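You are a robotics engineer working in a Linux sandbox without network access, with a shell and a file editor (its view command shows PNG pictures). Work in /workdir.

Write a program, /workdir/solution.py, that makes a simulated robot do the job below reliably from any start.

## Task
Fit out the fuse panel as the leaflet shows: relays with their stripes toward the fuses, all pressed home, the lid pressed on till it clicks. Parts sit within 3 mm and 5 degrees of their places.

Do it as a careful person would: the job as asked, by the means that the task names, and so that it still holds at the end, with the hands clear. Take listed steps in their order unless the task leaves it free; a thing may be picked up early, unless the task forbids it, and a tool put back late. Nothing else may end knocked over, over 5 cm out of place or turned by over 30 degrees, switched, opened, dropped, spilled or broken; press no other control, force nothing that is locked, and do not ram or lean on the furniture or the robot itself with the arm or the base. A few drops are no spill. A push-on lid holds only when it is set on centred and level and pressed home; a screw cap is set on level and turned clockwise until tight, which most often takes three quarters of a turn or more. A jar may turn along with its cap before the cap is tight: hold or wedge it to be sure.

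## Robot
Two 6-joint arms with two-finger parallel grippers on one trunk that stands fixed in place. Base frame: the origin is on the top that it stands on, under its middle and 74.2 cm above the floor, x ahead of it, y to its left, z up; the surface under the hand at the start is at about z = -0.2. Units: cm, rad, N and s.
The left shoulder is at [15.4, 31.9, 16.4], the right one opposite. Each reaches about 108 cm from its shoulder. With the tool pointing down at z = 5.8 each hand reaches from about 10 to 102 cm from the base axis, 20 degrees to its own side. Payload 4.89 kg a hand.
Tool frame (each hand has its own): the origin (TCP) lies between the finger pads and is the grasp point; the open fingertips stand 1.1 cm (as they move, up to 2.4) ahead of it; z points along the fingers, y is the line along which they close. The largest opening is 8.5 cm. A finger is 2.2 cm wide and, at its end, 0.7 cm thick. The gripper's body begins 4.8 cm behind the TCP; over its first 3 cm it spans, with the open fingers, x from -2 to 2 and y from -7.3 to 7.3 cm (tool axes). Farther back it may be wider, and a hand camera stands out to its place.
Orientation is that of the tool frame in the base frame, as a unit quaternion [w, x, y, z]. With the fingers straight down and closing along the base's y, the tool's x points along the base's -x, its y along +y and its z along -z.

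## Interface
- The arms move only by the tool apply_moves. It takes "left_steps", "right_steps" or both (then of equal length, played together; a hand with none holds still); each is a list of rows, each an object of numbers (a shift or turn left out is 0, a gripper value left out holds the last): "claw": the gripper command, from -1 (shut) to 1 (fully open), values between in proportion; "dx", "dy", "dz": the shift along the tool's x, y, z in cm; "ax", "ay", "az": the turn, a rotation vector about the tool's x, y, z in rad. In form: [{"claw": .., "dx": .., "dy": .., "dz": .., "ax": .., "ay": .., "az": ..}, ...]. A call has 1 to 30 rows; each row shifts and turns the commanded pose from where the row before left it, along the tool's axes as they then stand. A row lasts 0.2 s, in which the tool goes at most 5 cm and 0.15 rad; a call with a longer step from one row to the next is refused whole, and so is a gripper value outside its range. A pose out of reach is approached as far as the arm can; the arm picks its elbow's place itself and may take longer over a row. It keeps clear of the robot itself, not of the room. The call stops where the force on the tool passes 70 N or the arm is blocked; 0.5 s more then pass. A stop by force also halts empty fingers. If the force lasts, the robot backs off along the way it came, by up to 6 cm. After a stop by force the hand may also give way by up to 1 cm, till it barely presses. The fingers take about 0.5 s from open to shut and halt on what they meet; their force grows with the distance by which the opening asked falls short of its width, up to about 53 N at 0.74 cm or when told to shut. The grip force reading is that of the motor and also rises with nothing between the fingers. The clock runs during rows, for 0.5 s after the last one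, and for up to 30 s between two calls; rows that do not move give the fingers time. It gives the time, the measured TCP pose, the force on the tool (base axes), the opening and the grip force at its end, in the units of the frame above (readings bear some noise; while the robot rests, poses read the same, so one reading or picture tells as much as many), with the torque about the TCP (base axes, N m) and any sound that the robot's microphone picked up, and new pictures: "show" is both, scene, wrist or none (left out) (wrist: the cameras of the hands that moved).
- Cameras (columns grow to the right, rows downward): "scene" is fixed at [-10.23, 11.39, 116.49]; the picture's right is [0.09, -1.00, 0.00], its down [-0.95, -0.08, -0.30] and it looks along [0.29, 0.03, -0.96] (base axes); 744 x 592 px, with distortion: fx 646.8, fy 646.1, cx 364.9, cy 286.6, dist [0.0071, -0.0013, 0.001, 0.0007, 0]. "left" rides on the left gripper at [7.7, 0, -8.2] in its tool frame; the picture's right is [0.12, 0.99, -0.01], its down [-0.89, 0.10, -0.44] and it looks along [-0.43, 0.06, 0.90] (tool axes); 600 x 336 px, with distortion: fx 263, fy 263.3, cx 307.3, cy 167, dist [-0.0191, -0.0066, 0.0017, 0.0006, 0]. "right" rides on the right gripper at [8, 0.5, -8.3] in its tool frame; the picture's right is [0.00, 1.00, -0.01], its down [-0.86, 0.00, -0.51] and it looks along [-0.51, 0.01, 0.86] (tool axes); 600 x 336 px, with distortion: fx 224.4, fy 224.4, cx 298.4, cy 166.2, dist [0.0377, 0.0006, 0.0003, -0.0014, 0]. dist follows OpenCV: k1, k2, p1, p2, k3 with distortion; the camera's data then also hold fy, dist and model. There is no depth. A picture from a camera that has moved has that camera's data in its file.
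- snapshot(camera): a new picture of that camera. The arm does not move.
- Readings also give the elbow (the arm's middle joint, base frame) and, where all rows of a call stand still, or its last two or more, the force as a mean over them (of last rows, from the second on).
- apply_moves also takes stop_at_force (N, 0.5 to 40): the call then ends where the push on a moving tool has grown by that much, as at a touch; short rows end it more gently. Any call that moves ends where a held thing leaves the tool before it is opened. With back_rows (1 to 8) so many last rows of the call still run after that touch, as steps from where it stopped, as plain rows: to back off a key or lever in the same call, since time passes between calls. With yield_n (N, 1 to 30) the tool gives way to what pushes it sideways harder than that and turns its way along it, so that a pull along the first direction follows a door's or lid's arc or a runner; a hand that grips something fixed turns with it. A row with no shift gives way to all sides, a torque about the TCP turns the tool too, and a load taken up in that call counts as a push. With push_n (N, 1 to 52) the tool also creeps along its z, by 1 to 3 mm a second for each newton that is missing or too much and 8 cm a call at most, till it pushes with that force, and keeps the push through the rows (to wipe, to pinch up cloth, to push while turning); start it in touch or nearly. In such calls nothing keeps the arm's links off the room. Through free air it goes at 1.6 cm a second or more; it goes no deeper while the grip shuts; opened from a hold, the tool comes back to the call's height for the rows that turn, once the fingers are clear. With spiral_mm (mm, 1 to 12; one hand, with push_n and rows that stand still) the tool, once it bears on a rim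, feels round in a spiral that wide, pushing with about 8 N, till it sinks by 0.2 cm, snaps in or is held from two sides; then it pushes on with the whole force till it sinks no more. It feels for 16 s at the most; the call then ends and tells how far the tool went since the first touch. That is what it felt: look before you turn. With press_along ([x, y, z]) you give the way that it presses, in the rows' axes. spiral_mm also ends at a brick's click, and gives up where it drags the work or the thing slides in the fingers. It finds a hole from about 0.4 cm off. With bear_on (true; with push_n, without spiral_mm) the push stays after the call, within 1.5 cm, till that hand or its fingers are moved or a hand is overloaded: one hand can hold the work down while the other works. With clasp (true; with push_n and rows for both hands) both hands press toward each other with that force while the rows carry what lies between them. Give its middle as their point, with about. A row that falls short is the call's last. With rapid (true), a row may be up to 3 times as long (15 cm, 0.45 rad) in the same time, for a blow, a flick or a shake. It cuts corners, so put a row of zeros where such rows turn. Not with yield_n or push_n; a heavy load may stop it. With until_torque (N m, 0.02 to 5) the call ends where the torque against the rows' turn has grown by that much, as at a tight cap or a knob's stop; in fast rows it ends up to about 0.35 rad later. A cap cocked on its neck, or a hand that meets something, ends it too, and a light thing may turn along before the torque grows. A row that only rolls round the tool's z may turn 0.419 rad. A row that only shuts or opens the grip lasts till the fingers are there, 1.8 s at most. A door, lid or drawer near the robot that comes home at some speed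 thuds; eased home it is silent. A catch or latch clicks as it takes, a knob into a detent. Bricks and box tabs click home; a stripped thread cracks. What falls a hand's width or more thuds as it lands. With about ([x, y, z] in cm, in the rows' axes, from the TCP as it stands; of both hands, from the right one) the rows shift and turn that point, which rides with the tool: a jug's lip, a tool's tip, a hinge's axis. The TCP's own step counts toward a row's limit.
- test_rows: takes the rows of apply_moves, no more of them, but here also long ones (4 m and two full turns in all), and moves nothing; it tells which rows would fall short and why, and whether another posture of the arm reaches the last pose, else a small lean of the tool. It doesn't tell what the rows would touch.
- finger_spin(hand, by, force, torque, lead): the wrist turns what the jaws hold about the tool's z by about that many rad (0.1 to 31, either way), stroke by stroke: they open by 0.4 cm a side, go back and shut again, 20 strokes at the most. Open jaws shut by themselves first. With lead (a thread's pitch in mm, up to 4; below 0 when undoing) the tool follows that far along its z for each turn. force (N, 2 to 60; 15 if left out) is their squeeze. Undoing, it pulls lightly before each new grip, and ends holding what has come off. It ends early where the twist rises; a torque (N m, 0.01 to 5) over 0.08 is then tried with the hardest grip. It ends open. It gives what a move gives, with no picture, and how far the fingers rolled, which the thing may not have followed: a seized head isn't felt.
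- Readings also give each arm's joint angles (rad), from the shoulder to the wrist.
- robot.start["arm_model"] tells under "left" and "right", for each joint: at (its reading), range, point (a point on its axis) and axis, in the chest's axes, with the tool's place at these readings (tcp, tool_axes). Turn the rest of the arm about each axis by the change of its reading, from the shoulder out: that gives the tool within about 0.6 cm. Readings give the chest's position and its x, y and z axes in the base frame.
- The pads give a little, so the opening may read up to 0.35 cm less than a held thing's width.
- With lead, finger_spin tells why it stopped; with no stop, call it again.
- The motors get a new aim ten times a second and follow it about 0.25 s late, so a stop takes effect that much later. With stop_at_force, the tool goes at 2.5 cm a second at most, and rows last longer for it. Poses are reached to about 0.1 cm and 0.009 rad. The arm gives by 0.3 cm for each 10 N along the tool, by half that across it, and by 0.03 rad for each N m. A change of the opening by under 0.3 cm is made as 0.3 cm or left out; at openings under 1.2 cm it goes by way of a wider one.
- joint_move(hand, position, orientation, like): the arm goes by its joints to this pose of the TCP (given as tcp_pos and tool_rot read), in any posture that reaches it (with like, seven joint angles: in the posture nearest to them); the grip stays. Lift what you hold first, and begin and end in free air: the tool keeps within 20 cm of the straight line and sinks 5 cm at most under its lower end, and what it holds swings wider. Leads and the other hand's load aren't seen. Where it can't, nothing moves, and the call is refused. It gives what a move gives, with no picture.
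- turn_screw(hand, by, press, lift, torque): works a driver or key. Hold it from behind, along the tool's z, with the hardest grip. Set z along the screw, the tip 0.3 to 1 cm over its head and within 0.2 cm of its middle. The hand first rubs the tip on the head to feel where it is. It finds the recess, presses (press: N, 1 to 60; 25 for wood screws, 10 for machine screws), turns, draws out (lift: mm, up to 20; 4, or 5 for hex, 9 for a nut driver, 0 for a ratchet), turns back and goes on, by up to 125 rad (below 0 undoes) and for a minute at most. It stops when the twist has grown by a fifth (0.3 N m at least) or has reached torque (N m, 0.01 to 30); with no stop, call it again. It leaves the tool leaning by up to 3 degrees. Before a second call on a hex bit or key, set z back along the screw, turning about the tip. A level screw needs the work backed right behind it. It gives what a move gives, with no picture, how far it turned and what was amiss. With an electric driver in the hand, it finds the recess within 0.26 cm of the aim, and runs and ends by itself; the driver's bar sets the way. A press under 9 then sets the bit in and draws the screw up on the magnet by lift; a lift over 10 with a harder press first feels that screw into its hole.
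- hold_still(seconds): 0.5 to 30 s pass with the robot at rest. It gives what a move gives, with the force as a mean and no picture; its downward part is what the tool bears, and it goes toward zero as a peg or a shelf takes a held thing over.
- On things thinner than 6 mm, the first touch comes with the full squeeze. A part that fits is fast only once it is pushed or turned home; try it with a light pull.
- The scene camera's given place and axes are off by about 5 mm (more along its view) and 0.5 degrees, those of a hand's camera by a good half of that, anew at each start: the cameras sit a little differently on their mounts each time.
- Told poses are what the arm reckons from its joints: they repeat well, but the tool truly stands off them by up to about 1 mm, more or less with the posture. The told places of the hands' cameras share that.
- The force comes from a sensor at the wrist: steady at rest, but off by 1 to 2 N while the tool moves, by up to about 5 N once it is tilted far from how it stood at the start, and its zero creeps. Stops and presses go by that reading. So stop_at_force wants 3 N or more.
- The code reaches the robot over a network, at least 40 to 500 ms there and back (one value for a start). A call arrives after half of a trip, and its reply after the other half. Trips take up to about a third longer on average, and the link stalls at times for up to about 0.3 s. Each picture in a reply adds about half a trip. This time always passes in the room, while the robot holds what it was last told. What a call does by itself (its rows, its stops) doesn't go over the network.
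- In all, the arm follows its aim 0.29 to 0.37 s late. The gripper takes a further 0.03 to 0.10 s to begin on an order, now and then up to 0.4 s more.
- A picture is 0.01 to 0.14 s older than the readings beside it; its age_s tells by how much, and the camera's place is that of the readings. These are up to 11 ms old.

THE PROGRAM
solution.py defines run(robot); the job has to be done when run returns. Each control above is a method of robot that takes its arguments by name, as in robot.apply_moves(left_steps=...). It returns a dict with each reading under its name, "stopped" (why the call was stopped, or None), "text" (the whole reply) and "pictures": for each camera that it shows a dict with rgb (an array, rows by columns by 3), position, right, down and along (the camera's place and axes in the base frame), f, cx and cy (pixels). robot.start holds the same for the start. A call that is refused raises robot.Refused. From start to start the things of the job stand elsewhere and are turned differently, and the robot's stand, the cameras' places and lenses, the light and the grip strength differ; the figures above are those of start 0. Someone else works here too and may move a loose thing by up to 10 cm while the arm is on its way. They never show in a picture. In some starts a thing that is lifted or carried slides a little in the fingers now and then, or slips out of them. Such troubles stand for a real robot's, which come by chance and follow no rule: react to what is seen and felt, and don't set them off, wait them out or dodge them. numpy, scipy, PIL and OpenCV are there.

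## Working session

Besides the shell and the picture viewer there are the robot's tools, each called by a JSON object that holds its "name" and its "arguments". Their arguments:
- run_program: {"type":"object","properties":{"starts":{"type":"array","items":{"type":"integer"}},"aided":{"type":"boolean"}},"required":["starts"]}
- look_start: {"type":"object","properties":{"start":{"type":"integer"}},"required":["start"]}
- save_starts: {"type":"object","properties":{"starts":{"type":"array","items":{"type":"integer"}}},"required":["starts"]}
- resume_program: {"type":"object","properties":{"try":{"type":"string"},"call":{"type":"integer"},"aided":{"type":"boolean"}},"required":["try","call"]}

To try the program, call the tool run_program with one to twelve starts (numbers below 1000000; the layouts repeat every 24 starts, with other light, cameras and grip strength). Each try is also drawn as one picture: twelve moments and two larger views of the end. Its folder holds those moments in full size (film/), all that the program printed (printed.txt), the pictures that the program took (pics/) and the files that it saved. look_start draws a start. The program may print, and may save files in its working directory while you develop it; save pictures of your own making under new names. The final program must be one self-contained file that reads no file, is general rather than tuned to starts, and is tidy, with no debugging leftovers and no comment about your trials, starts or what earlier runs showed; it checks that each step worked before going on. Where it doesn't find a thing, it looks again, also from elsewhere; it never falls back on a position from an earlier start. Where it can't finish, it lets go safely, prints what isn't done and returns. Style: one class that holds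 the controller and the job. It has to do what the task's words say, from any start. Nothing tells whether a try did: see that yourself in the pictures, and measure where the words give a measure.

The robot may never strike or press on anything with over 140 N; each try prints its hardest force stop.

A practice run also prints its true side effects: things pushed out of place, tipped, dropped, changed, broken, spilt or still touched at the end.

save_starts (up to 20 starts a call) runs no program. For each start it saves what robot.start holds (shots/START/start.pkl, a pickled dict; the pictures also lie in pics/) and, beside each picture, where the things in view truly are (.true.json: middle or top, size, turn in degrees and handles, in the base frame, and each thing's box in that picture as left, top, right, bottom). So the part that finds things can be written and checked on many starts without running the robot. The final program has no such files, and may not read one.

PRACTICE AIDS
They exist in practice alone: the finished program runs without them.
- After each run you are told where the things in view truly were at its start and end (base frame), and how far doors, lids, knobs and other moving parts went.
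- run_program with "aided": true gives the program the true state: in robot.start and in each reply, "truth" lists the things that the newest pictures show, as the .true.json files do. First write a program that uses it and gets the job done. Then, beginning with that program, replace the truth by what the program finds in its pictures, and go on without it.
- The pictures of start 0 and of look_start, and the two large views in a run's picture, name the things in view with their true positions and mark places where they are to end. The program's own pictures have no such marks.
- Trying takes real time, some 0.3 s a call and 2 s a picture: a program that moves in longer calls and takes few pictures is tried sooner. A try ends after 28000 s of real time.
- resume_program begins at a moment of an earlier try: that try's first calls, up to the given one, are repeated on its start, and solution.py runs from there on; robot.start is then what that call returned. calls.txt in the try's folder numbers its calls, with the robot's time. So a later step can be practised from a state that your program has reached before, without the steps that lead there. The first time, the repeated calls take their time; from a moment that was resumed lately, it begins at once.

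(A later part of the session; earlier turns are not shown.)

```bash
cd /workdir && cat src/20_motion.py src/30_camera.py
```

```text
    # ------------------------------------------------------------------ what is in the way

    def size(self, thing):
        return np.multiply(BODY[thing.kind], self.scale)

    def middle(self, thing):
        return carry(thing.pose, [self.size(thing) * Z / 2])[0]

    def boxes_of(self, thing):
        body = self.size(thing)
        boxes = [box(thing.pose, body * Z / 2, body)]
        if thing.kind in BELOW_BODY:
            below = np.multiply(BELOW_BODY[thing.kind], self.scale)
            boxes.append(box(thing.pose, (body + below / 2) * Z, below))
        return boxes

    def panel_boxes(self):
        """The socket block, its base, the screwed ears and the connectors at the back."""
        shapes = [((0, 0, -2), (20, 13.4, 4)), ((0, -0.1, -2.7), (21, 14.6, 2.6)), ((0, 0, -3.7), (25.8, 2.4, 0.6))]
        shapes += [((u, 7.9, -2.75), (3.7, 1.6, 1.9)) for u in (-5.7, 0, 5.7)]
        return [box(self.panel, *np.multiply(shape, self.scale)) for shape in shapes]

    def bench(self):
        return box(self.panel, (0, 6, -PANEL_HEIGHT * self.scale - 1), (126, 80, 2))

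    def leaflet_box(self, margin):
        width, height = self.leaflet.size
        return box(self.leaflet.pose, (0, height / 2, -10), np.add((width, height, 20), 2 * margin))

    def fixtures(self, skip=None):
        """Boxes round everything but the loose parts."""
        plates = [box(shift(self.shoulder(hand) * (1, 1, 0)), -Z, (20, 20, 2)) for hand in HANDS]
        boxes = [plate for plate in plates if skip is None or box_distance(self.middle(skip) - 0.3 * Z, [plate]) > 0]
        for thing in (*self.large.values(), *self.seated.values()):
            boxes += self.boxes_of(thing) * (thing is not skip)
        if self.panel is not None:
            boxes += self.panel_boxes()
        if self.leaflet is not None:
            boxes.append(self.leaflet_box(0.3))
        return boxes

    def obstacles(self, skip=None):
        return self.fixtures(skip) + [piece for part in self.parts if part is not skip for piece in self.boxes_of(part)]

    def clearance(self, hand, joints, opening=None, hand_too=True):
        """Room to spare between an arm and everything but the other arm's moving links."""
        arm = self.body(hand, joints, opening)
        links = np.concatenate([arm.forearm, arm.knuckle, arm.wrist], -2)
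        end = np.concatenate([arm.wrist, arm.hand], -2)
        boxes = self.obstacles()
        if self.panel is not None:
            boxes.append(box(self.panel, (0, 100, 0), (400, 118, 400)))  # the wall behind the bench

        def from_room(balls, floor):
            return (np.minimum(box_distance(balls[..., :3], boxes), balls[..., 2] - floor) - balls[..., 3]).min(-1)

        gaps = [from_room(links, self.table + 3) - 2,
                ball_gap(arm.all, self.posts(hand)) - 1,
                ball_gap(np.concatenate([arm.knuckle, end], -2), arm.root) - 1.5,
                ball_gap(end, arm.forearm) - 0.5, ball_gap(arm.hand, arm.knuckle) - 0.5]
        if hand_too:
            gaps.append(from_room(arm.hand, self.table + self.headroom) - 1)
            if self.held[hand] is not None:
                load = carry_balls(arm.tool, self.load_balls(self.held[hand]))
                over_bench = -box_distance(arm.tool[..., :3, 3], [box(self.panel, (0, 4, 0), (116, 70, 200))])
                gaps += [from_room(load, self.table + 3) - 0.5, ball_gap(load, arm.root), ball_gap(load, self.mast()), over_bench]
        return np.min(gaps, 0)

    def load_balls(self, thing):
        if thing.kind == "lid":
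            balls = grid(np.linspace(-8.5, 8.5, 6), np.linspace(-5.3, 5.3, 4), [4.4], [2.7])
        else:
            balls = np.array([(0, 0, 1.8, 2.1)])
        return carry_balls(thing.grip, balls * self.scale)

    def arm_balls(self, hand):
        arm = self.body(hand, self.joints(hand))
        if self.held[hand] is None:
            return arm.all
        return np.vstack([arm.all, carry_balls(arm.tool, self.load_balls(self.held[hand]))])

    # ------------------------------------------------------------------ moving

    def play(self, hand, rows, **options):
        """Send rows to an arm; tells why it stopped, if it did."""
        for first in range(0, len(rows), 30):
            self.reply = self.robot.apply_moves(**{hand + "_steps": rows[first:first + 30]}, **options)
            self.clicks += any(sound in str(self.reply.get("heard")) for sound in ("snap", "click"))
            if self.reply["stopped"]:
                self.aim = {side: self.tool(side) for side in HANDS}
                break
        for side, thing in self.held.items():
            if thing and self.opening(side) < 0.15:
                self.held[side], self.lost_at = None, self.tool(side)[:3, 3]
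                raise RuntimeError(f"the {thing.kind} slipped out of the fingers")
        return self.reply["stopped"]

    @staticmethod
    def rows_through(poses):
        return [dict(zip(ROW_KEYS, np.concatenate(step_between(a, b)).tolist())) for a, b in zip(poses, poses[1:])]

    def follow(self, hand, poses, opening=None, pressing=False, **options):
        """Move through poses that lie a row apart. Unless it is meant to press, the hand has to arrive."""
        rows = self.rows_through([self.aim[hand], *poses]) + [STILL]
        if opening is not None:
            rows[0]["claw"] = 2 * opening / WIDEST - 1
        self.aim[hand] = poses[-1]
        stopped = self.play(hand, rows, **options)
        if not pressing:
            off, twist = map(norm, step_between(self.tool(hand), poses[-1]))
            if off > 0.2 or twist > 0.02:
                self.aim[hand] = self.tool(hand)
            if stopped or off > 2.5 or twist > 0.15:
                raise RuntimeError(f"the {hand} hand did not arrive: {stopped or 'it fell short'}")
        return stopped

    def line(self, hand, goal, stride=3.0, **options):
        offset, twist = step_between(self.aim[hand], goal)
        share = np.linspace(0, 1, int(max(norm(offset) / stride, norm(twist) / 0.12)) + 2)[1:, None]
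        return self.follow(hand, list(self.aim[hand] @ shift(share * offset) @ turn(share * twist)), **options)

    def settle(self, hand, goal):
        """Make up for what the hand stands off its goal."""
        for _ in range(2):
            offset, twist = step_between(self.tool(hand), goal)
            if norm(offset) < 0.06 and norm(twist) < 0.009:
                break
            self.aim[hand] = self.tool(hand)
            self.line(hand, goal)

    def jaws(self, hand, opening):
        self.play(hand, [{"claw": 2 * opening / WIDEST - 1}])
        return self.opening(hand)

    def route(self, hand, goal, opening):
        """Joint angles of the corners of a clear way to the goal, or None."""
        start = self.inverse(hand, self.aim[hand])[0]
        other = self.arm_balls(OTHER[hand])
        sweep = np.array([60, 60, 50, 28, 25, 11])

        def spare(joints):
            return np.minimum(self.clearance(hand, joints, opening), ball_gap(self.body(hand, joints, opening).all, other) - 2)

        if ball_gap(self.body(hand, goal, opening).all, other) < 0.8:
            return None
        ends = np.array([start, goal])
        owed = np.minimum(spare(ends), 0) - 0.2

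        def free(a, b):
            way = np.linspace(a, b, int(np.abs(b - a) @ sweep / 2) + 2)
            allowed = np.minimum((owed + 0.05 * np.abs(way[:, None] - ends) @ sweep).min(1), 0)
            return all(np.all(spare(way[::stride]) >= allowed[::stride]) for stride in (6, 1))

        if free(start, goal):
            return [start, goal]
        vias = start + self.random.uniform(0, 1, (1200, 1)) * (goal - start)
        vias += self.random.normal(size=vias.shape) * np.geomspace(0.05, 1, len(vias))[:, None] / JOINT_COST
        vias = vias[np.all((vias > JOINT_LOW) & (vias < JOINT_HIGH), 1)]
        vias = vias[self.inverse(hand, self.forward(hand, vias)[0])[1] & (spare(vias) > 0.3)]
        vias = vias[np.argsort(self.effort(start, vias) + self.effort(goal, vias))]
        firsts, lasts = [], []
        for via in np.vstack([vias[:40], vias[40::5]]):
            leaves, arrives = free(start, via), free(via, goal)
            if leaves and arrives:
                return [start, via, goal]
            pairs = [(via, last) for last in lasts[-3:] if leaves] + [(first, via) for first in firsts[-3:] if arrives]
            for pair in pairs:
                if free(*pair):
                    return [start, *pair, goal]
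            firsts += [via] * leaves
            lasts += [via] * arrives
        return None

    @staticmethod
    def effort(a, b):
        return norm((b - a) * JOINT_COST, axis=-1)

    def drive(self, hand, corners, opening=None):
        """Play a way in joint space as rows."""
        way = np.vstack([np.linspace(a, b, int(np.abs(b - a).sum() / 0.015) + 2) for a, b in zip(corners, corners[1:])])
        poses = self.forward(hand, way)[0]
        stride = 4.0 if self.held[hand] is None else 2.8
        kept, last = [], 0
        for i in range(1, len(way)):
            offset, twist = step_between(poses[last], poses[i])
            if norm(offset) > stride - 0.5 or norm(twist) > 0.13 or np.abs(way[i] - way[last]).max() > 0.17 or i == len(way) - 1:
                kept.append(poses[i])
                last = i
        self.follow(hand, kept, opening)

    def make_room(self, hand, space, gap):
        """Swing an arm to the nearest resting posture that leaves the given balls clear; tells whether it could."""
        now = self.joints(hand)
        rests = np.array([(pan, lift, elbow, lift + elbow, np.pi / 2, now[5]) for pan in np.arange(-1.6, 2.5, 0.1)
                          for lift, elbow in ((-0.3, 2.1), (-0.5, 2.0), (-0.35, 1.45))])
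        rests = rests[(self.clearance(hand, rests) > 0) & (ball_gap(self.body(hand, rests).all, self.arm_balls(OTHER[hand])) > 3)]
        cost = self.effort(now, rests) + 2 * np.maximum(gap - ball_gap(self.body(hand, rests).all, space), 0)
        for rest in rests[np.argsort(cost)[:4]]:
            corners = self.route(hand, rest, self.opening(hand))
            if corners:
                self.drive(hand, corners)
                return True
        return False

    def try_travel(self, hand, goal, opening, space):
        """Take an arm to these joint angles; the other arm gives way, also out of the further space named."""
        other = OTHER[hand]
        widest = max(opening or 0, self.opening(hand))
        needed = np.vstack([self.body(hand, goal, widest).all, *space])
        busy = other in self.way_out
        corners = self.route(hand, goal, widest) if busy or ball_gap(needed, self.arm_balls(other)) > 2.5 else None
        for gap in (5, 15):
            if corners is None and not busy:
                swept = self.body(hand, np.linspace(self.joints(hand), goal, 6), widest).all.reshape(-1, 4)
                if self.make_room(other, np.vstack([needed, swept - (0, 0, 0, 2)]), gap):
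                    corners = self.route(hand, goal, widest)
        if corners is not None:
            self.drive(hand, corners, opening)
        return corners is not None

    def travel(self, hand, pose, opening=None, onward=None):
        """Take a hand to a pose through free air, and clear the space for the pose that it is to go on to."""
        offset, twist = map(norm, step_between(self.aim[hand], pose))
        if offset < 1 and twist < 0.1 and (opening is None or abs(opening - self.opening(hand)) < 0.3):
            return self.settle(hand, pose)
        space = () if onward is None else self.body(hand, self.inverse(hand, onward)[0], opening).all
        for _ in range(2):
            if self.try_travel(hand, self.inverse(hand, pose)[0], opening, space):
                return self.settle(hand, pose)
            self.make_room(hand, self.arm_balls(OTHER[hand]), 15)
        raise RuntimeError(f"the {hand} arm finds no clear way")

    def creep(self, hand, goal):
        """Go straight in among things until something is touched; tells how much of the way is left."""
        self.way_out.setdefault(hand, self.aim[hand])
        touched = self.line(hand, goal, 0.5, pressing=True, stop_at_force=6)
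        left = norm((goal - self.tool(hand))[:3, 3])
        return left if touched or left > 0.4 else 0.0

    def push(self, hand, force, lowest):
        """Push straight down in small steps until a click, a force or a height is reached, then ease off."""
        start, clicks = self.tool(hand), self.clicks
        for _ in range(12):
            load, strayed = np.array(self.reply[hand + "_force"]), (self.tool(hand) - start)[:3, 3]
            if self.clicks > clicks or load[2] > force - 3 or self.tool(hand)[2, 3] < lowest:
                break
            step = np.append((load / 100 - strayed)[:2], -min(0.45, (force - load[2]) / STIFFNESS))
            if self.line(hand, shift(step) @ self.aim[hand], 0.25, pressing=True):
                break
        self.line(hand, self.tool(hand), 1, pressing=True)

    def is_held_in(self, hand):
        """Whether what a hand grips resists a light nudge to either side."""
        rest, loads = self.aim[hand], []
        for nudge in (0.25, -0.25, 0):
            self.line(hand, rest @ shift(nudge * Y), pressing=True)
            loads.append(self.reply[hand + "_force"] @ rest[:3, 1])
        return loads[1] - loads[0] > 6

    def back_out(self, hand):
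        if hand in self.way_out:
            self.line(hand, self.way_out.pop(hand), 1.5)

    # ------------------------------------------------------------------ cameras

    @staticmethod
    def told_pose(picture):
        return frame(picture["position"], picture["along"], picture["down"])

    def mount(self, hand):
        """The told place of a hand's camera in its tool frame."""
        mean = np.mean(self.mounts[hand], 0)
        return frame(mean[:3, 3], mean[:3, 2], mean[:3, 1])

    def look(self, hand):
        """A new picture of a hand's camera, with the distance at which the robot itself blocks each ray."""
        picture = self.robot.snapshot(camera=hand)["pictures"][hand]
        told = self.told_pose(picture)
        self.mounts[hand].append(inv(self.tool(hand)) @ told)
        if hand not in self.rays:
            height, width = picture["rgb"].shape[:2]
            matrix = np.array([[picture["f"], 0, picture["cx"]], [0, picture["fy"], picture["cy"]], [0, 0, 1]])
            flat = cv2.undistortPoints(grid(range(height), range(width))[:, None, ::-1].copy(), matrix, np.array(picture["dist"]))
            self.rays[hand] = unit(np.insert(flat.reshape(height, width, 2), 2, 1, -1)).astype(np.float32)
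        view = Item(hand=hand, picture=picture, told=told, pose=told @ self.lens[hand], tool=told @ inv(self.mount(hand)),
                    tone=self.tone(cv2.GaussianBlur(picture["rgb"].astype(np.float32), (0, 0), 0.7)))
        rays = self.rays[hand][1::3, 1::3]
        depth = np.full(rays.shape[:2], 999, np.float32)
        balls = np.vstack([self.mast()] + [self.body(side, self.joints(side), fine=True).all for side in HANDS])
        for *centre, radius in carry_balls(inv(view.pose), balls):
            if norm(centre) > radius + 2.5:
                along = rays @ np.float32(centre)
                miss = np.dot(centre, centre) - along ** 2
                hit = (along > 0) & (miss < (1.1 * radius + 0.1) ** 2)
                depth[hit] = np.minimum(depth[hit], along[hit] - np.sqrt(np.maximum(radius ** 2 - miss[hit], 0)))
        view.robot = cv2.resize(depth, view.tone.shape[1::-1], interpolation=cv2.INTER_NEAREST)
        return view

    @staticmethod
    def tone(rgb):
        """Colours as log brightness, log red over green and log blue over green."""
        red, green, blue = np.moveaxis(np.log(np.asarray(rgb, np.float32) + 15), -1, 0)
        return np.stack([(red + green + blue) / 3, red - green, blue - green], -1)

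    @staticmethod
    def project(view, points):
        """Pixel columns and rows of points; those out of the lens's field come out far off the picture."""
        local = (points - view.pose[:3, 3]) @ view.pose[:3, :3]
        depth = np.maximum(local[..., 2], 1e-3)
        x, y = local[..., 0] / depth, local[..., 1] / depth
        picture = view.picture
        k1, k2, p1, p2, k3 = picture["dist"]
        r = np.minimum(x * x + y * y, 4)
        gain = 1 + r * (k1 + r * (k2 + r * k3)) + 2 * np.clip(p1 * y + p2 * x, -0.1, 0.1)
        return np.stack([(x * gain + p2 * r) * picture["f"] + picture["cx"],
                         (y * gain + p1 * r) * picture["fy"] + picture["cy"]], -1)

    @staticmethod
    def sample(image, pixels):
        """An image's values at any array of pixel places; zero off the picture."""
        flat = np.clip(pixels, -9, 9999).reshape(-1, 2).astype(np.float32)
        places = np.pad(flat, ((0, -len(flat) % 1024), (0, 0))).reshape(-1, 1024, 2)
        values = cv2.remap(image, places, None, cv2.INTER_LINEAR).reshape((-1,) + image.shape[2:])
        return values[:len(flat)].reshape(pixels.shape[:-1] + image.shape[2:])

    def in_sight(self, view, points, depth=None):
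        """Which points are in the picture and not hidden, by the robot or by what a depth image holds."""
        pixels = np.rint(self.project(view, points))
        inside = np.all((pixels > 2) & (pixels < np.subtract(view.robot.shape[::-1], 3)), -1)
        return inside & (self.sample(view.robot if depth is None else depth, pixels) > norm(points - view.pose[:3, 3], axis=-1) - 0.2)

    @staticmethod
    def ray_depth(eye, rays, boxes):
        """How far rays from one point go until they meet a box."""
        depth = np.full(rays.shape[:-1], 999, np.float32)
        for pose, half in boxes:
            origin, slope = (eye - pose[:3, 3]) @ pose[:3, :3], 1 / (rays @ pose[:3, :3] + 1e-9)
            enter, leave = (-origin * slope - half * np.abs(slope)).max(-1), (-origin * slope + half * np.abs(slope)).min(-1)
            depth = np.where((enter < leave) & (leave > 0), np.minimum(depth, enter), depth)
        return depth.astype(np.float32)

    def look_at(self, target, side, distance, hands=HANDS, down=None, loyalty=6.0):
        """Take a picture of a point from about the given side and distance; down sets the picture's turn."""
        target = np.asarray(target, float)
        sides = unit(np.vstack([[side], unit(side) + self.random.normal(size=(70, 3)) * np.linspace(0.05, 0.6, 70)[:, None]]))
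        sides = sides[sides[:, 2] > 0.35]
        eyes = target + sides * distance * np.append(1, self.random.uniform(1, 1.25, len(sides) - 1))[:, None]
        lengths = norm(eyes - target, axis=1)
        blocked = self.ray_depth(target, sides, [b for b in self.obstacles() if box_distance(target, [b]) > 0.9]) < lengths
        sight = np.insert(np.linspace(eyes, target, 12, axis=1)[:, 1:], 3, 1.5, -1)
        angles = np.arange(0, 2 * np.pi, np.pi / 8)
        downs = np.stack([np.cos(angles), np.sin(angles), 0 * angles], -1)
        options = []
        for hand in hands:
            gaze = frame(self.mount(hand)[:3, 3], (-0.27, 0, 1), -X)
            joints, reached = self.inverse(hand, frame(eyes[:, None], -sides[:, None], downs) @ inv(gaze))
            arm = self.body(hand, joints, WIDEST)
            links = np.concatenate([arm.root, arm.forearm], -2)
            shaded = np.minimum(ball_gap(links, sight[:, None]), ball_gap(sight, self.posts(hand))[:, None]) < 0
            cost = loyalty * (norm(sides - unit(side), axis=1) + lengths / distance)[:, None] + 20 * (blocked[:, None] | shaded)
            crowded = ball_gap(arm.all, self.arm_balls(OTHER[hand])) < 2.5
            cost += self.effort(self.joints(hand), joints) + crowded * (50 if self.held[OTHER[hand]] else 1.5)
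            if down is not None:
                cost += loyalty * norm(downs - down, axis=1)
            cost[~reached | (self.clearance(hand, joints, WIDEST) < 0.3)] = np.inf
            options += [(cost[i, j], hand, joints[i, j], sight[i]) for i, j in enumerate(cost.argmin(1)) if cost[i, j] < np.inf]
        for _, hand, joints, sight in sorted(options, key=lambda option: option[0])[:12:3]:
            if self.try_travel(hand, joints, WIDEST, () if self.held[OTHER[hand]] else sight):
                return self.look(hand)
        raise RuntimeError("no camera can be brought to look there")
```

```bash
cd /workdir && cat src/50_things.py; cat dev/probe.py; cat dev/r2.py dev/resume.py dev/log.py; ls runs | tail -20
```

```text
    # ------------------------------------------------------------------ fitting shapes to pictures

    def balanced(self, view):
        """A picture's tones with the camera's colour cast taken out."""
        return view.tone - self.tone(100 * self.white[view.hand]) * np.float32((0, 1, 1))

    def appraise(self, view, boxes):
        """Note for each pixel how far off the known things are, and how surely something else shows there."""
        eye, rays = view.pose[:3, 3], self.rays[view.hand][1::3, 1::3] @ view.pose[:3, :3].T
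        known, bench, paper = (cv2.resize(self.ray_depth(eye, rays, group), view.robot.shape[::-1], interpolation=cv2.INTER_NEAREST)
                               for group in (boxes, [self.bench()], [self.leaflet_box(1)]))
        view.depth = np.min([view.robot, known + 0.3, paper], 0)
        tone = self.balanced(view)
        bare = tone[(bench < view.depth) & (tone[..., 1] - tone[..., 2] > 0.15)]
        if len(bare) > 5000:
            self.wood[view.hand] = np.median(bare, 0)
        wood = self.wood[view.hand]
        chroma, light = tone[..., 1:], tone[..., 0] - wood[0]
        share = np.clip(chroma @ wood[1:] / (wood[1:] @ wood[1:]), 0.8, 1.25)
        odd = ramp(norm(chroma - share[..., None] * wood[1:], axis=-1), 0.07, 0.17)
        plain = np.float32((bench < view.depth) * (1 - odd))
        nearby = cv2.blur(light * plain, (91, 91)) / (cv2.blur(plain, (91, 91)) + 0.02)
        odd = np.maximum(odd, ramp(light - nearby, 0.15, 0.28) * (bench < view.depth))
        dull = cv2.dilate(np.uint8(known < 999), np.ones((7, 7))) > 0
        odd[dull] *= np.maximum(ramp(norm(chroma, axis=-1), 0.25, 0.4), ramp(light, -0.1, 0.15))[dull]
        view.layers = np.dstack([tone, odd])

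    def across(self, view, points, along, offsets):
        """A view's layers at some pixels to either side of edges, and how long the edges look there."""
        pixels = self.project(view, points)
        stretch = self.project(view, points + 0.1 * along) - pixels
        normal = unit(stretch)[..., ::-1] * (1, -1)
        values = self.sample(view.layers, pixels + np.multiply.outer(offsets, normal))
        return values, norm(stretch, axis=-1) * self.in_sight(view, points, view.depth)

    def box_score(self, views, size, colour=None):
        """A score for poses of a box: how well its edges and its colour show in the views."""
        edges = [(axis, a * np.roll(axis, 1), b * np.roll(axis, 2), share)
                 for axis in (X, Y, Z) for a, b, share in product((-1, 1), (-1, 1), (-0.38, -0.13, 0.13, 0.38))]
        points = np.array([share * axis + (a + b) / 2 for axis, a, b, share in edges]) * size
        faces = np.array([[a, b] for _, a, b, _ in edges])

        def score(poses):
            total, weight = 2.0, 8.0
            world = carry(poses, points)
            along = np.cross(faces[:, 0], faces[:, 1]) @ np.swapaxes(poses[:, :3, :3], 1, 2)
            for view in views:
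                facing = dot(unit(carry(inv(poses), [view.pose[:3, 3]]) - points)[:, :, None], faces) > 0
                rim = facing[..., 0] != facing[..., 1]
                values, length = self.across(view, world, np.where(facing[..., :1], along, -along), (1.2, 3.5, -1.2, -3.5))
                member = values[..., 3]
                if colour is not None:
                    leeway = 0.12 + 0.55 * norm(colour[1:])
                    member = member * ramp(norm((values[..., :3] - colour) / (0.8 + 2 * leeway, leeway, leeway), axis=-1), 1.4, 0.8)
                contrast = np.tanh(4 * norm(values[0, ..., :3] - values[2, ..., :3], axis=-1))
                outline = 0.4 * contrast + 0.3 * (member[:2] - member[2:]).sum(0)
                crease = facing.all(-1)
                total = total + np.sum(length * (rim * outline + 0.2 * crease * contrast), 1)
                weight = weight + np.sum(length * (rim + 0.1 * crease), 1)
            return total / weight
        return score

    def fit_box(self, score, pose, spread, normal=None):
        """Improve a box's pose, freely or sliding on the plane with this normal; spread is in cm and rad."""
        basis = np.eye(4) if normal is None else frame(0 * Z, normal @ pose[:3, :3], (0.5, 0.6, 0.7))

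        def poses(rows):
            return pose @ basis @ shift(rows[..., :3]) @ turn(rows[..., 3:]) @ basis.T

        free = np.repeat(spread, 3) * (1 if normal is None else (1, 1, 0, 0, 0, 1))
        row, quality = self.climb(lambda rows: score(poses(rows)), np.zeros(6), free, 16 if normal is None else 9, 72)
        return poses(row), quality

    def pin_score(self, views, kind, pose):
        """How well the edges of a part's pins show in the views."""
        width, (start, length) = PIN_WIDTH[kind], (BODY[kind][2], BELOW_BODY[kind][2])
        marks = []
        for x, y, flat in PINS[kind]:
            marks += [((x, y, start + share * length) + side * width * flat, Z) for side in (-0.5, 0.5) for share in (0.3, 0.55, 0.8)]
            marks += [((x, y, start + length) + side * width * flat, flat) for side in (-0.2, 0.2)]
        points, along = np.swapaxes(marks, 0, 1)
        points, along = carry(pose, points * self.scale), along @ pose[:3, :3].T
        if points[:, 2].min() < self.table - 0.4:
            return 0
        total, weight = 1.0, 3.0
        for view in views:
            rays = points - view.pose[:3, 3]
            values, length = self.across(view, points, along, (-1.7, 1.7))
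            length *= self.ray_depth(view.pose[:3, 3], unit(rays), self.boxes_of(Item(kind=kind, pose=pose))[:1]) > norm(rays, axis=1)
            brassy = ramp(-values[..., 2].min(0), 0.15, 0.4) if kind == "relay" else 1
            total += length @ (brassy * np.tanh(4 * norm(values[0, :, :3] - values[1, :, :3], axis=1)))
            weight += length.sum()
        return total / weight

    def print_score(self, views, kind, colour, near):
        """A score for poses of a relay near a given one: how well the print on its head matches the views."""
        points = grid(*[np.linspace(-1.32, 1.32, 23)] * 2, [0])
        ink = np.max([ramp(norm(points[:, None, :2] - np.linspace(ends[:2], ends[2:], 30), axis=-1).min(1) - thickness / 2, 0.1, -0.1)
                      for *ends, thickness in RELAY_PRINT], 0) * (1 if colour.saturation > 0.25 else -1)
        zones = [np.digitize(points[:, 1], (-0.95, -0.55, 0.15)) == zone for zone in range(4)]
        weights = [(kind == "relay") * ramp(unit(near[:3, 3] - view.pose[:3, 3]) @ near[:3, 2], 0.3, 0.7) for view in views]

        def pattern(values):
            return np.concatenate([unit(values[..., zone] - values[..., zone].mean(-1, keepdims=True)) / 2 for zone in zones], -1)

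        def score(poses):
            total = np.zeros(poses.shape[:-2])
            for view, weight in zip(views, weights):
                if weight:
                    total += weight * pattern(self.sample(view.tone[..., 0], self.project(view, carry(poses, points * self.scale)))) @ pattern(ink)
            return total / max(sum(weights), 0.5)
        return score

    @staticmethod
    def by_stripe(printed, pose):
        """A part's pose, turned by quarters about its axis where its print clearly asks for that."""
        nudges = grid(*[np.linspace(-0.48, 0.48, 9)] * 2, [0], np.linspace(-0.28, 0.28, 5))
        turned = pose @ spin(Z, np.arange(4) * np.pi / 2)
        matches = printed(turned[:, None] @ shift(nudges[:, :3]) @ spin(Z, nudges[:, 3])).max(1)
        return turned[matches.argmax() if matches.max() > 0.52 else 0]

    # ------------------------------------------------------------------ finding loose things

    def nearest_views(self, views, point, count):
        seeing = [view for view in views if self.in_sight(view, point, view.depth)]
        return sorted(seeing, key=lambda view: norm(view.pose[:3, 3] - point))[:count]

    def colour_at(self, views, point):
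        """The tone of what lies at a point, its hue and saturation, and how light it is beside the bench."""
        patch = point + grid(*[(-0.4, -0.2, 0, 0.2, 0.4)] * 2, [0])
        around = point * (1, 1, 0) + grid(*[np.linspace(-9, 9, 16)] * 2, [self.table])
        readings = []
        for view in self.nearest_views(views, point, 4) or views:
            pixels = self.project(view, patch)
            tone = np.median(self.sample(view.layers, pixels)[:, :3], 0)
            hue, saturation = self.hue(view.hand, np.median(self.sample(view.picture["rgb"], pixels), 0))
            bench = self.sample(view.layers, self.project(view, around))
            bench = bench[(bench[:, 3] < 0.3) & self.in_sight(view, around, view.depth), 0]
            readings.append([*tone, np.cos(hue), np.sin(hue), saturation, tone[0] - np.median([*bench, self.wood[view.hand][0]])])
        *tone, cos, sin, saturation, light = np.median(readings, 0)
        return Item(tone=np.array(tone), hue=np.arctan2(sin, cos), saturation=saturation, light=light)

    @staticmethod
    def colour_gap(a, b, tint=0.0, glare=0.0):
        """How unlike two colours are; about 1 between red and orange, and between grey and white."""
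        vivid = [ramp(colour.saturation, 0.2, 0.3) for colour in (a, b)]
        hue = np.abs((a.hue - b.hue - tint + np.pi) % (2 * np.pi) - np.pi) / 0.3
        return 4 * abs(vivid[0] - vivid[1]) + min(vivid) * hue + (1 - max(vivid)) * np.abs(a.light - b.light - glare) / 0.4

    def chart(self, views, cells):
        """For points over the bench, how surely an unknown thing is there."""
        total, weight = 0, 1e-6
        for view in views:
            trust = self.in_sight(view, cells, view.depth) / np.sum((cells - view.pose[:3, 3]) ** 2, -1)
            total, weight = total + trust * self.sample(view.layers[..., 3], self.project(view, cells)), weight + trust
        return np.float32(total / weight)

    def bench_cells(self):
        pose, half = self.bench()
        u, v = (np.arange(-reach, reach, CELL) for reach in half[:2])
        return carry(pose, grid(u, v, half[2:])).reshape(len(u), len(v), 3)

    def find_large(self, kind, views):
        """The lid or a holder, if the views show it."""
        size = np.multiply(BELOW_BODY.get(kind, BODY[kind]), self.scale)
        cells = self.bench_cells() + size * Z
        chart = self.chart(views, cells)
        offsets = grid(*[np.arange(-40, 41) * CELL] * 2, [0]).reshape(81, 81, 3)
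        guesses = []
        for angle in np.arange(0, np.pi, 0.1):
            beyond = box_distance(offsets, [box(spin(Z, angle), 0 * Z, size)])
            inside, ring = beyond < 0, (beyond > 0) & (beyond < 2)
            match = cv2.filter2D(chart, -1, inside / inside.sum() - 0.5 * ring / ring.sum(), borderType=cv2.BORDER_CONSTANT)
            guesses.append((match.max(), angle, cells.reshape(-1, 3)[match.argmax()]))
        match, angle, top = max(guesses, key=lambda guess: guess[0])
        if match < 0.6:
            return None
        pose = frame(top - size * Z / 2, -Z, (self.panel @ spin(Z, angle))[:3, 1])
        score = self.box_score(self.nearest_views(views, top, 6), size)
        pose, quality = self.fit_box(score, self.fit_box(score, pose, (0.6, 0.05), Z)[0], (0.15, 0.015), Z)
        return Item(kind=kind, pose=shift((BODY[kind][2] * self.scale * (kind == "lid") + size[2] / 2) * Z) @ pose, quality=quality, failures=0)

    def patch_score(self, views, size, centre):
        """A score for poses of a large box: how well it covers what is unknown round a point, and no bare bench."""
        samples = []
        for view in views:
            eye, rays = view.pose[:3, 3], self.rays[view.hand][::5, ::5] @ view.pose[:3, :3].T
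            telling = (self.ray_depth(eye, rays, [self.bench()]) < view.depth[::5, ::5]) & (norm(np.cross(rays, centre - eye), axis=-1) < 21)
            samples.append((eye, rays[telling], view.layers[::5, ::5, 3][telling] - 0.5))
        return lambda poses: np.array([sum(odd @ (self.ray_depth(eye, rays, [(pose, size / 2)]) < 999) for eye, rays, odd in samples) for pose in poses])

    def find_lid(self, views, place):
        """The lid near a place, or None. After a fall it may lie aslant on something."""
        for view in views:
            self.appraise(view, self.fixtures())
        (to_handle, handle), (to_shell, shell) = self.boxes_of(Item(kind="lid", pose=np.eye(4)))
        covers, rim, grip = self.patch_score(views, 2 * shell, place), self.box_score(views, 2 * shell), self.box_score(views, 2 * handle)

        def score(poses):
            return rim(poses) + 0.5 * grip(poses @ inv(to_shell) @ to_handle)
        level = self.upright(grid(*np.add.outer(place[:2], np.arange(-9, 10, 3)), self.table + shell[2], np.arange(0, np.pi, 0.32))) @ spin(X, np.pi)
        start, fits = level[covers(level).argmax()], []
        for normal in (Z, None, None, None):
            rough = self.fit_box(covers, start, (1.5, 0.15), normal)[0]
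            pose, quality = self.fit_box(score, self.fit_box(score, rough, (0.5, 0.05), normal)[0], (0.15, 0.015), normal)
            if normal is Z or pose[2, 3] > start[2, 3] + 0.5:
                fits.append(Item(kind="lid", pose=pose @ inv(to_shell), quality=quality, failures=0))
        lid = max(fits, key=lambda fit: fit.quality)
        return lid if lid.quality > 0.4 else None

    def kind_of(self, colour):
        return self.seat_kind(min(SEATS, key=lambda seat: self.colour_gap(colour, self.plan[seat])))

    def fit_body(self, views, point, size, tone):
        """The pose of a part's body near a point, and how well it fits. Most lie flat; some stand or lean."""
        score = self.box_score(views, size, tone)
        heights = np.unique(np.round([self.table, point[2] - 0.8], 2)) + size[1] / 2
        places = self.upright(grid(*np.add.outer(point[:2], (-0.6, -0.2, 0.2, 0.6)), heights, np.arange(0, np.pi, 0.2)))
        lying = places @ spin(X, np.pi / 2)
        pose, quality = self.fit_box(score, lying[score(lying).argmax()], (0.25, 0.12), Z)
        if quality > 0.8 or len(views) < 2:
            return pose, quality
        places = self.upright(grid(*np.add.outer(point[:2], (-0.5, 0, 0.5)), point[2] + np.arange(-0.5, 2.1, 0.5), np.arange(0, np.pi, 0.3)))
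        rests = [np.eye(4), spin(Y, np.pi / 2), spin(X, np.pi / 2)] if np.ptp(size) > 1 else [np.eye(4)]
        for start in [pose] + [places[score(places @ rest).argmax()] @ rest for rest in rests]:
            raised, merit = self.fit_box(score, start, (0.25, 0.15))
            lowest = raised[2, 3] - np.abs(raised[2, :3]) @ size / 2 - self.table
            propped = box_distance(raised[:3, 3], self.fixtures()) < 2.3 or raised[2, 3] > self.table + size[1] / 2 + 0.45
            if merit - 0.05 > quality and lowest > -0.2 and propped:
                pose, quality = raised, merit - 0.05
        return pose, quality

    def fit_part(self, views, point):
        """The fuse or relay that shows at a point, or None."""
        views = self.nearest_views(views, point, 4)
        if not views:
            return None
        colour = self.colour_at(views, point)
        for _ in range(2):
            kind = self.kind_of(colour)
            size = np.multiply(BODY[kind], self.scale)
            pose, quality = self.fit_body(views, point, size, colour.tone)
            colour = self.colour_at(views, pose[:3, 3] + 0.45 * Z / np.max(np.abs(pose[2, :3]) / size))
            if self.kind_of(colour) == kind:
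                options = [pose @ twist @ shift(-size * Z / 2) for twist in CUBE_TURNS
                           if np.allclose(np.abs(twist[:3, :3]) @ size, size, atol=0.4)]
                pose = max(options, key=lambda option: self.pin_score(views, kind, option))
                pose = self.by_stripe(self.print_score(views, kind, colour, pose), pose)
                return Item(kind=kind, pose=pose, colour=colour, quality=quality, failures=0)
        return None

    def find_parts(self, views, centre, radius):
        """The fuses and relays that the views show within a radius, on the bench or on something."""
        cells = self.bench_cells()
        for pose, half in self.fixtures():
            if abs(pose[2, 2]) > 0.99 and half.max() > 4:
                covered = box_distance(cells, [(pose, half + 99 * Z)]) < 0
                cells[covered, 2] = np.maximum(cells[covered, 2], pose[2, 3] + half[2])
        cells += 0.8 * Z
        chart = self.chart(views, cells)
        peaks = cv2.GaussianBlur(chart, (0, 0), 0.7 / CELL) - 0.7 * cv2.GaussianBlur(chart, (0, 0), 3 / CELL)
        found = (peaks == cv2.dilate(peaks, np.ones((5, 5)))) & (peaks > 0.3) & (norm((cells - centre)[..., :2], axis=-1) < radius)
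        parts, taken = [], [self.boxes_of(part)[0] for part in self.seated.values()]
        for peak, point in sorted(zip(peaks[found], cells[found]), key=lambda spot: -spot[0])[:30]:
            part = self.fit_part(views, point) if box_distance(point, taken) > 0.3 else None
            if part and part.quality > 0.42 and box_distance(self.middle(part), [*taken, *self.panel_boxes(), self.leaflet_box(1)]) > 0:
                part.quality = min(part.quality, peak + 0.12)
                parts.append(part)
                taken += self.boxes_of(part)
        return parts


def run(robot):
    import pickle, re, time
    J = FusePanelFitter(robot); rnd = np.random.default_rng(int(abs(robot.start['left_tcp_pos'][0]) * 100)); out = []; t0 = time.time()
    plates = [box(shift(J.shoulder(k) * (1, 1, 0)), -Z, (20, 20, 2)) for k in HANDS]
    def gaps(h, q):
        a = J.body(h, q); o = J.body(OTHER[h], J.joints(OTHER[h])); end = np.concatenate([a.knuckle, a.wrist, a.hand], -2)
        oend = np.concatenate([o.forearm, o.knuckle, o.wrist], -2)
        return np.stack([ball_gap(a.hand, o.root), ball_gap(a.hand, a.root), ball_gap(a.all, J.mast()), (box_distance(a.hand[..., :3], plates) - a.hand[..., 3]).min(-1) + 1.5,
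                         ball_gap(a.hand, o.hand) + 1.5, ball_gap(a.hand, a.forearm), ball_gap(a.all, oend), ball_gap(np.concatenate([a.knuckle, a.wrist], -2), np.vstack([o.root, o.hand])),
                         ball_gap(np.concatenate([a.knuckle, a.wrist], -2), a.root)], -1)
    for h in HANDS: J.line(h, shift(max(45 - J.aim[h][2, 3], 0) * Z) @ J.aim[h])
    for h, pan, w, opan in [('right', 0.6, 4.5, -1.2), ('right', -0.5, 1.5, -0.3), ('left', -0.3, 4.5, -0.2), ('left', 0.6, 8.5, -0.8)]:
        o = OTHER[h]
        J.try_travel(o, np.array([opan, -0.35, 1.6, 1.25, 1.57, 0]), w); J.try_travel(h, np.array([pan, -0.1, 1.4, 1.3, 1.57, 0]), w)
        q0 = J.joints(h); count = np.zeros(9); want = np.array([50, 40, 30, 10, 20, 15, 15, 15, 10])
        for it in range(12):
            n = 3000
            P = frame(rnd.uniform((-12, -65, 0), (50, 65, 25 if it % 3 else 70), (n, 3)), -Z + rnd.normal(size=(n, 3)) * (0.35 if it % 2 else 0.8), rnd.normal(size=(n, 3)))
            D = unit(rnd.normal(size=(n, 3)) + 0.7 * Z)
            Q, ok = J.inverse(h, shift(D[:, None] * np.array([0, 4, 8.4])[:, None]) @ P[:, None]); ok = ok.all(1) & (np.ptp(Q, axis=1).max(1) < 0.6)
            P, D, Q = P[ok], D[ok], Q[ok]; g = gaps(h, Q[:, 0]); ok = (g.min(1) < 0) & (g.min(1) > -2) & (count < want)[g.argmin(1)]
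            P, D, Q, g = P[ok], D[ok], Q[ok], g[ok]
            if not len(P): continue
            ok = gaps(h, Q[:, 2]).min(1) > 4.5
            for p, d, q, k in zip(P[ok], D[ok], Q[ok], g[ok].argmin(1)):
                if count[k] >= want[k] or gaps(h, np.linspace(q0, q[2], 25)).min() < 4.2: continue
                poses = [J.aim[h], *J.forward(h, np.linspace(q0, q[2], 7)[1:])[0], *(shift(np.outer(np.linspace(8.4, 0, 25)[1:], d)) @ p)]
                try: r = robot.test_rows(**{h + '_steps': J.rows_through(poses)})
                except robot.Refused as e: continue
                count[k] += 1; out.append(dict(h=h, k=k, poses=np.array(poses), other=J.joints(o), w=J.opening(h), text=r['text']))
        print(h, count, int(time.time() - t0))
    pickle.dump((dict(robot.start), out), open('probe.pkl', 'wb'))
import sys; sys.path.insert(0,'/workdir/dev')
from t_find import *
def stream(d):
    with open(d+'/rec2.pkl','rb') as f:
        try:
            while 1: yield pickle.load(f)
        except (EOFError,pickle.UnpicklingError): return
def open2(d):
    if not os.path.isdir(d): d=os.path.dirname(sorted(glob.glob('/workdir/runs/*_start'+d+'/rec2.pkl'))[-1])
    S=list(stream(d))
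    class R: start=S[0]; Refused=ValueError
    J=FusePanelFitter(R); J.pics=[r for r in S[1:] if 'n' in r]; J.fails=[r for r in S[1:] if 'fail' in r]; J.name=d.split('/')[-1]; return J
def at(J,r):
    import copy
    vars(J).update(copy.deepcopy(r['state']))
def pic(J,n):
    r=J.pics[n]; at(J,r); p=dict(r['picture'],rgb=cv2.imdecode(r['picture']['rgb'],1))
    J.robot.snapshot=lambda camera:{'pictures':{camera:p}}
    v=J.look(r['hand']); v.tag=r['tag']; v.truth=r['truth']; v.n=n; return v
def true_pose(J,t,near):
    """true pose of a part, with the symmetric variant nearest to a guess (axis & centre only are sure)"""
    return t
def held_err(J,hand,T):
    p=J.held[hand]; P=J.tool(hand)@p.grip; L=(BODY[p.kind][2]+BELOW_BODY[p.kind][2])*J.scale; c=carry(P,[(0,0,L/2)])[0]
    T=[t for t in T or [] if t['name'].split()[-1]==p.kind and norm(c-t['centre'])<3]
    if not T: return None
    t=T[0]; return (t['centre']-c)@J.tool(hand)[:3,:3], t['tilt']-np.degrees(np.arccos(np.clip(-P[2,2],-1,1)))
def groups(J):
    """in-hand picture groups"""
    out=[];i=0
    while i<len(J.pics):
        r=J.pics[i]; H=[h for h,t in r['state']['held'].items() if t and t.kind!='lid']; g=[i]
        if H:
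            if i+1<len(J.pics) and J.pics[i+1]['tag']==r['tag'] and J.pics[i+1]['hand']!=r['hand'] and (r['hand']=='left' or 'plug_in' in r['tag']): g.append(i+1)
            out.append((H[0],g))
        i=g[-1]+1
    return out
if __name__=='__main__':
    J=open2(sys.argv[1]); ims=[];line=''
    for h,g in groups(J):
        V=[pic(J,n) for n in g]; e=held_err(J,h,sum([v.truth or [] for v in V],[])); p=J.held[h]; p.pose=J.tool(h)@p.grip
        line+='%3d %s %s | '%(g[0],p.kind[0],'-' if e is None else '%5.2f %5.2f %5.2f %3d'%(*e[0],e[1]))
        if 'plug_in' in V[0].tag: print(line); line=''
        ims+=[draw(J,v,p,75,1.5) for v in V]
    mont(ims[:80],10)
"""resume.py RUN PIC BODYFILE : builds solution.py = sol + log hook that restores the state of that picture and runs BODYFILE"""
import sys,base64,zlib,subprocess,textwrap; sys.path.insert(0,'/workdir/dev')
subprocess.run(['/workdir/dev/build.sh'])
from r2 import *
J=open2(sys.argv[1]); st=dict(J.pics[int(sys.argv[2])]['state']); st.pop('reply'); st.pop('aim')
s0=J.robot.start; base={'arm_model':s0['arm_model'],'chest position':s0['chest position']}
blob=base64.b64encode(zlib.compress(pickle.dumps((st,base)))).decode()
h=open('/workdir/dev/log.py').read()
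h=h.replace("    J = FusePanelFitter(robot);","""    import base64, zlib
    st, base = pickle.loads(zlib.decompress(base64.b64decode('%s')))
    fake = dict(position=[0, 0, 0], along=[0, 0, 1], down=[0, 1, 0])
    robot.start.update(base, pictures={k: fake for k in HANDS})
    J = FusePanelFitter(robot); vars(J).update(st);"""%blob)
h=h.replace("    try: J.work()\n","    try:\n"+textwrap.indent(open(sys.argv[3]).read(),'        '))
open('/workdir/dev/_res.py','w').write(h); subprocess.run(['/workdir/dev/build.sh','_res'])


def run(robot):
    import pickle, time, copy, traceback, builtins
    J = FusePanelFitter(robot); rec = []; t0 = time.time(); stack = []; log = open('log.txt', 'w'); out = open('rec2.pkl', 'wb')
    np.set_printoptions(precision=2, suppress=True, linewidth=200)
    KEYS = 'panel scale table lens panel_for leaflet white wood held large parts seated plan aim headroom'.split()
    pickle.dump(dict(robot.start), out)
    def say(*a): log.write('%4d %4d ' % (J.reply['time'], time.time() - t0) + ' ' * len(stack) + ' '.join(map(str, a)) + '\n'); log.flush()
    def state(): return dict({k: vars(J)[k] for k in KEYS}, mounts={h: [J.mount(h)] for h in HANDS}, reply={k: v for k, v in J.reply.items() if k not in ('pictures', 'truth', 'text')})
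    class R:
        start = robot.start; Refused = robot.Refused; n = 0; calls = 0
        @staticmethod
        def snapshot(camera):
            o = robot.snapshot(camera=camera); p = o['pictures'][camera]; R.calls += 1
            pickle.dump(dict(n=R.n, call=R.calls, tag=tuple(stack), hand=camera, picture=dict(p, rgb=cv2.imencode('.png', p['rgb'])[1]), truth=o.get('truth'), state=state()), out); out.flush()
            p['n'] = R.n; R.n += 1
            return o
        @staticmethod
        def apply_moves(**k):
            o = robot.apply_moves(**k); R.calls += 1; h = 'left' if 'left_steps' in k else 'right'
            F = max(norm(o[s + '_force']) for s in HANDS)
            if o['stopped'] or o.get('heard') or 'push_n' in k or F > 12:
                say('*call', R.calls, h, {a: b for a, b in k.items() if 'steps' not in a and a != 'press_along'}, (o["stopped"] or "").split("): ")[-1][:60], o.get("heard"), o[h + '_tcp_pos'], 'F', o[h + '_force'], 'w', o[h + '_gripper_width'], [v for a, v in o.items() if 'went' in a])
            return o
    J.robot = R
    globals()["print"] = lambda *a: say(*a) if a[0] == "nudge" else builtins.print(*a)
    def short(a):
        if isinstance(a, list) and a and hasattr(a[0], 'picture'): return 'pics%s' % [v.picture['n'] for v in a]
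        if isinstance(a, list): return '[%s]' % ', '.join(map(short, a[:3])) + ('+%d' % (len(a) - 3) if len(a) > 3 else '')
        if hasattr(a, 'kind'):
            c = getattr(a, 'colour', None)
            return '%s%s q%.2f %s' % (a.kind, J.middle(a).round(1), a.quality, '' if c is None else 'h%d' % np.degrees(c.hue) if c.saturation > .25 else 'L%.2f' % c.light)
        if hasattr(a, 'goal'): return '%s c%.1f o%.1f' % (a.hand, a.cost, a.opening)
        if hasattr(a, 'hold'): return 'c%.1f %s' % (a.cost, a.pose[:3, 3].round(0))
        if isinstance(a, np.ndarray): return str(a[..., :3, 3].reshape(-1, 3)[0] if a.ndim > 1 else a)
        return '.' if isinstance(a, Item) else '%.2f' % a if isinstance(a, float) else str(a)
    def wrap(name):
        f = getattr(J, name)
        def g(*a, **k):
            head = name + ' ' + ' '.join(map(short, a)); before = {h: t.grip.copy() for h, t in J.held.items() if t}
            if name in OUTER: say(head, 'call', R.calls, 'pic', R.n)
            stack.append(name)
            try: r = f(*a, **k)
            except Exception as e:
                if not getattr(e, 'told', 0): say('!!', name, e, 'call', R.calls, 'pic', R.n); e.told = 1; pickle.dump(dict(fail=str(e), call=R.calls, tag=tuple(stack), state=state()), out)
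                raise
            finally: stack.pop()
            if name == 'measure_grip': d, w = step_between(before[a[0]], r); say(head, d, w)
            elif name not in OUTER: say(head, '->', short(r))
            return r
        g.__name__ = name; setattr(J, name, g)
    OUTER = 'get_bearings survey fit_seat fit_lid pick_up set_down shove_clear hand_over plug_in stand_clear check_seats'.split()
    for name in OUTER + 'note_parts find_lid plan_grasp plan_meeting measure_grip feel_in press_on calibrate is_held_in hold_down'.split():
        if hasattr(J, name): wrap(name)
    try: J.work()
    except Exception: say(traceback.format_exc()); print(traceback.format_exc()[-600:])
    say('END'); print('sim %d real %d pics %d' % (J.reply['time'], time.time() - t0, R.n))
018_start34
018_start37
018_start38
018_start41
018_start43
018_start44
018_start46
019_start41
020_start41
021_start34
022_start52
022_start53
022_start54
022_start55
022_start57
022_start59
022_start60
022_start63
022_start64
022_start66
```

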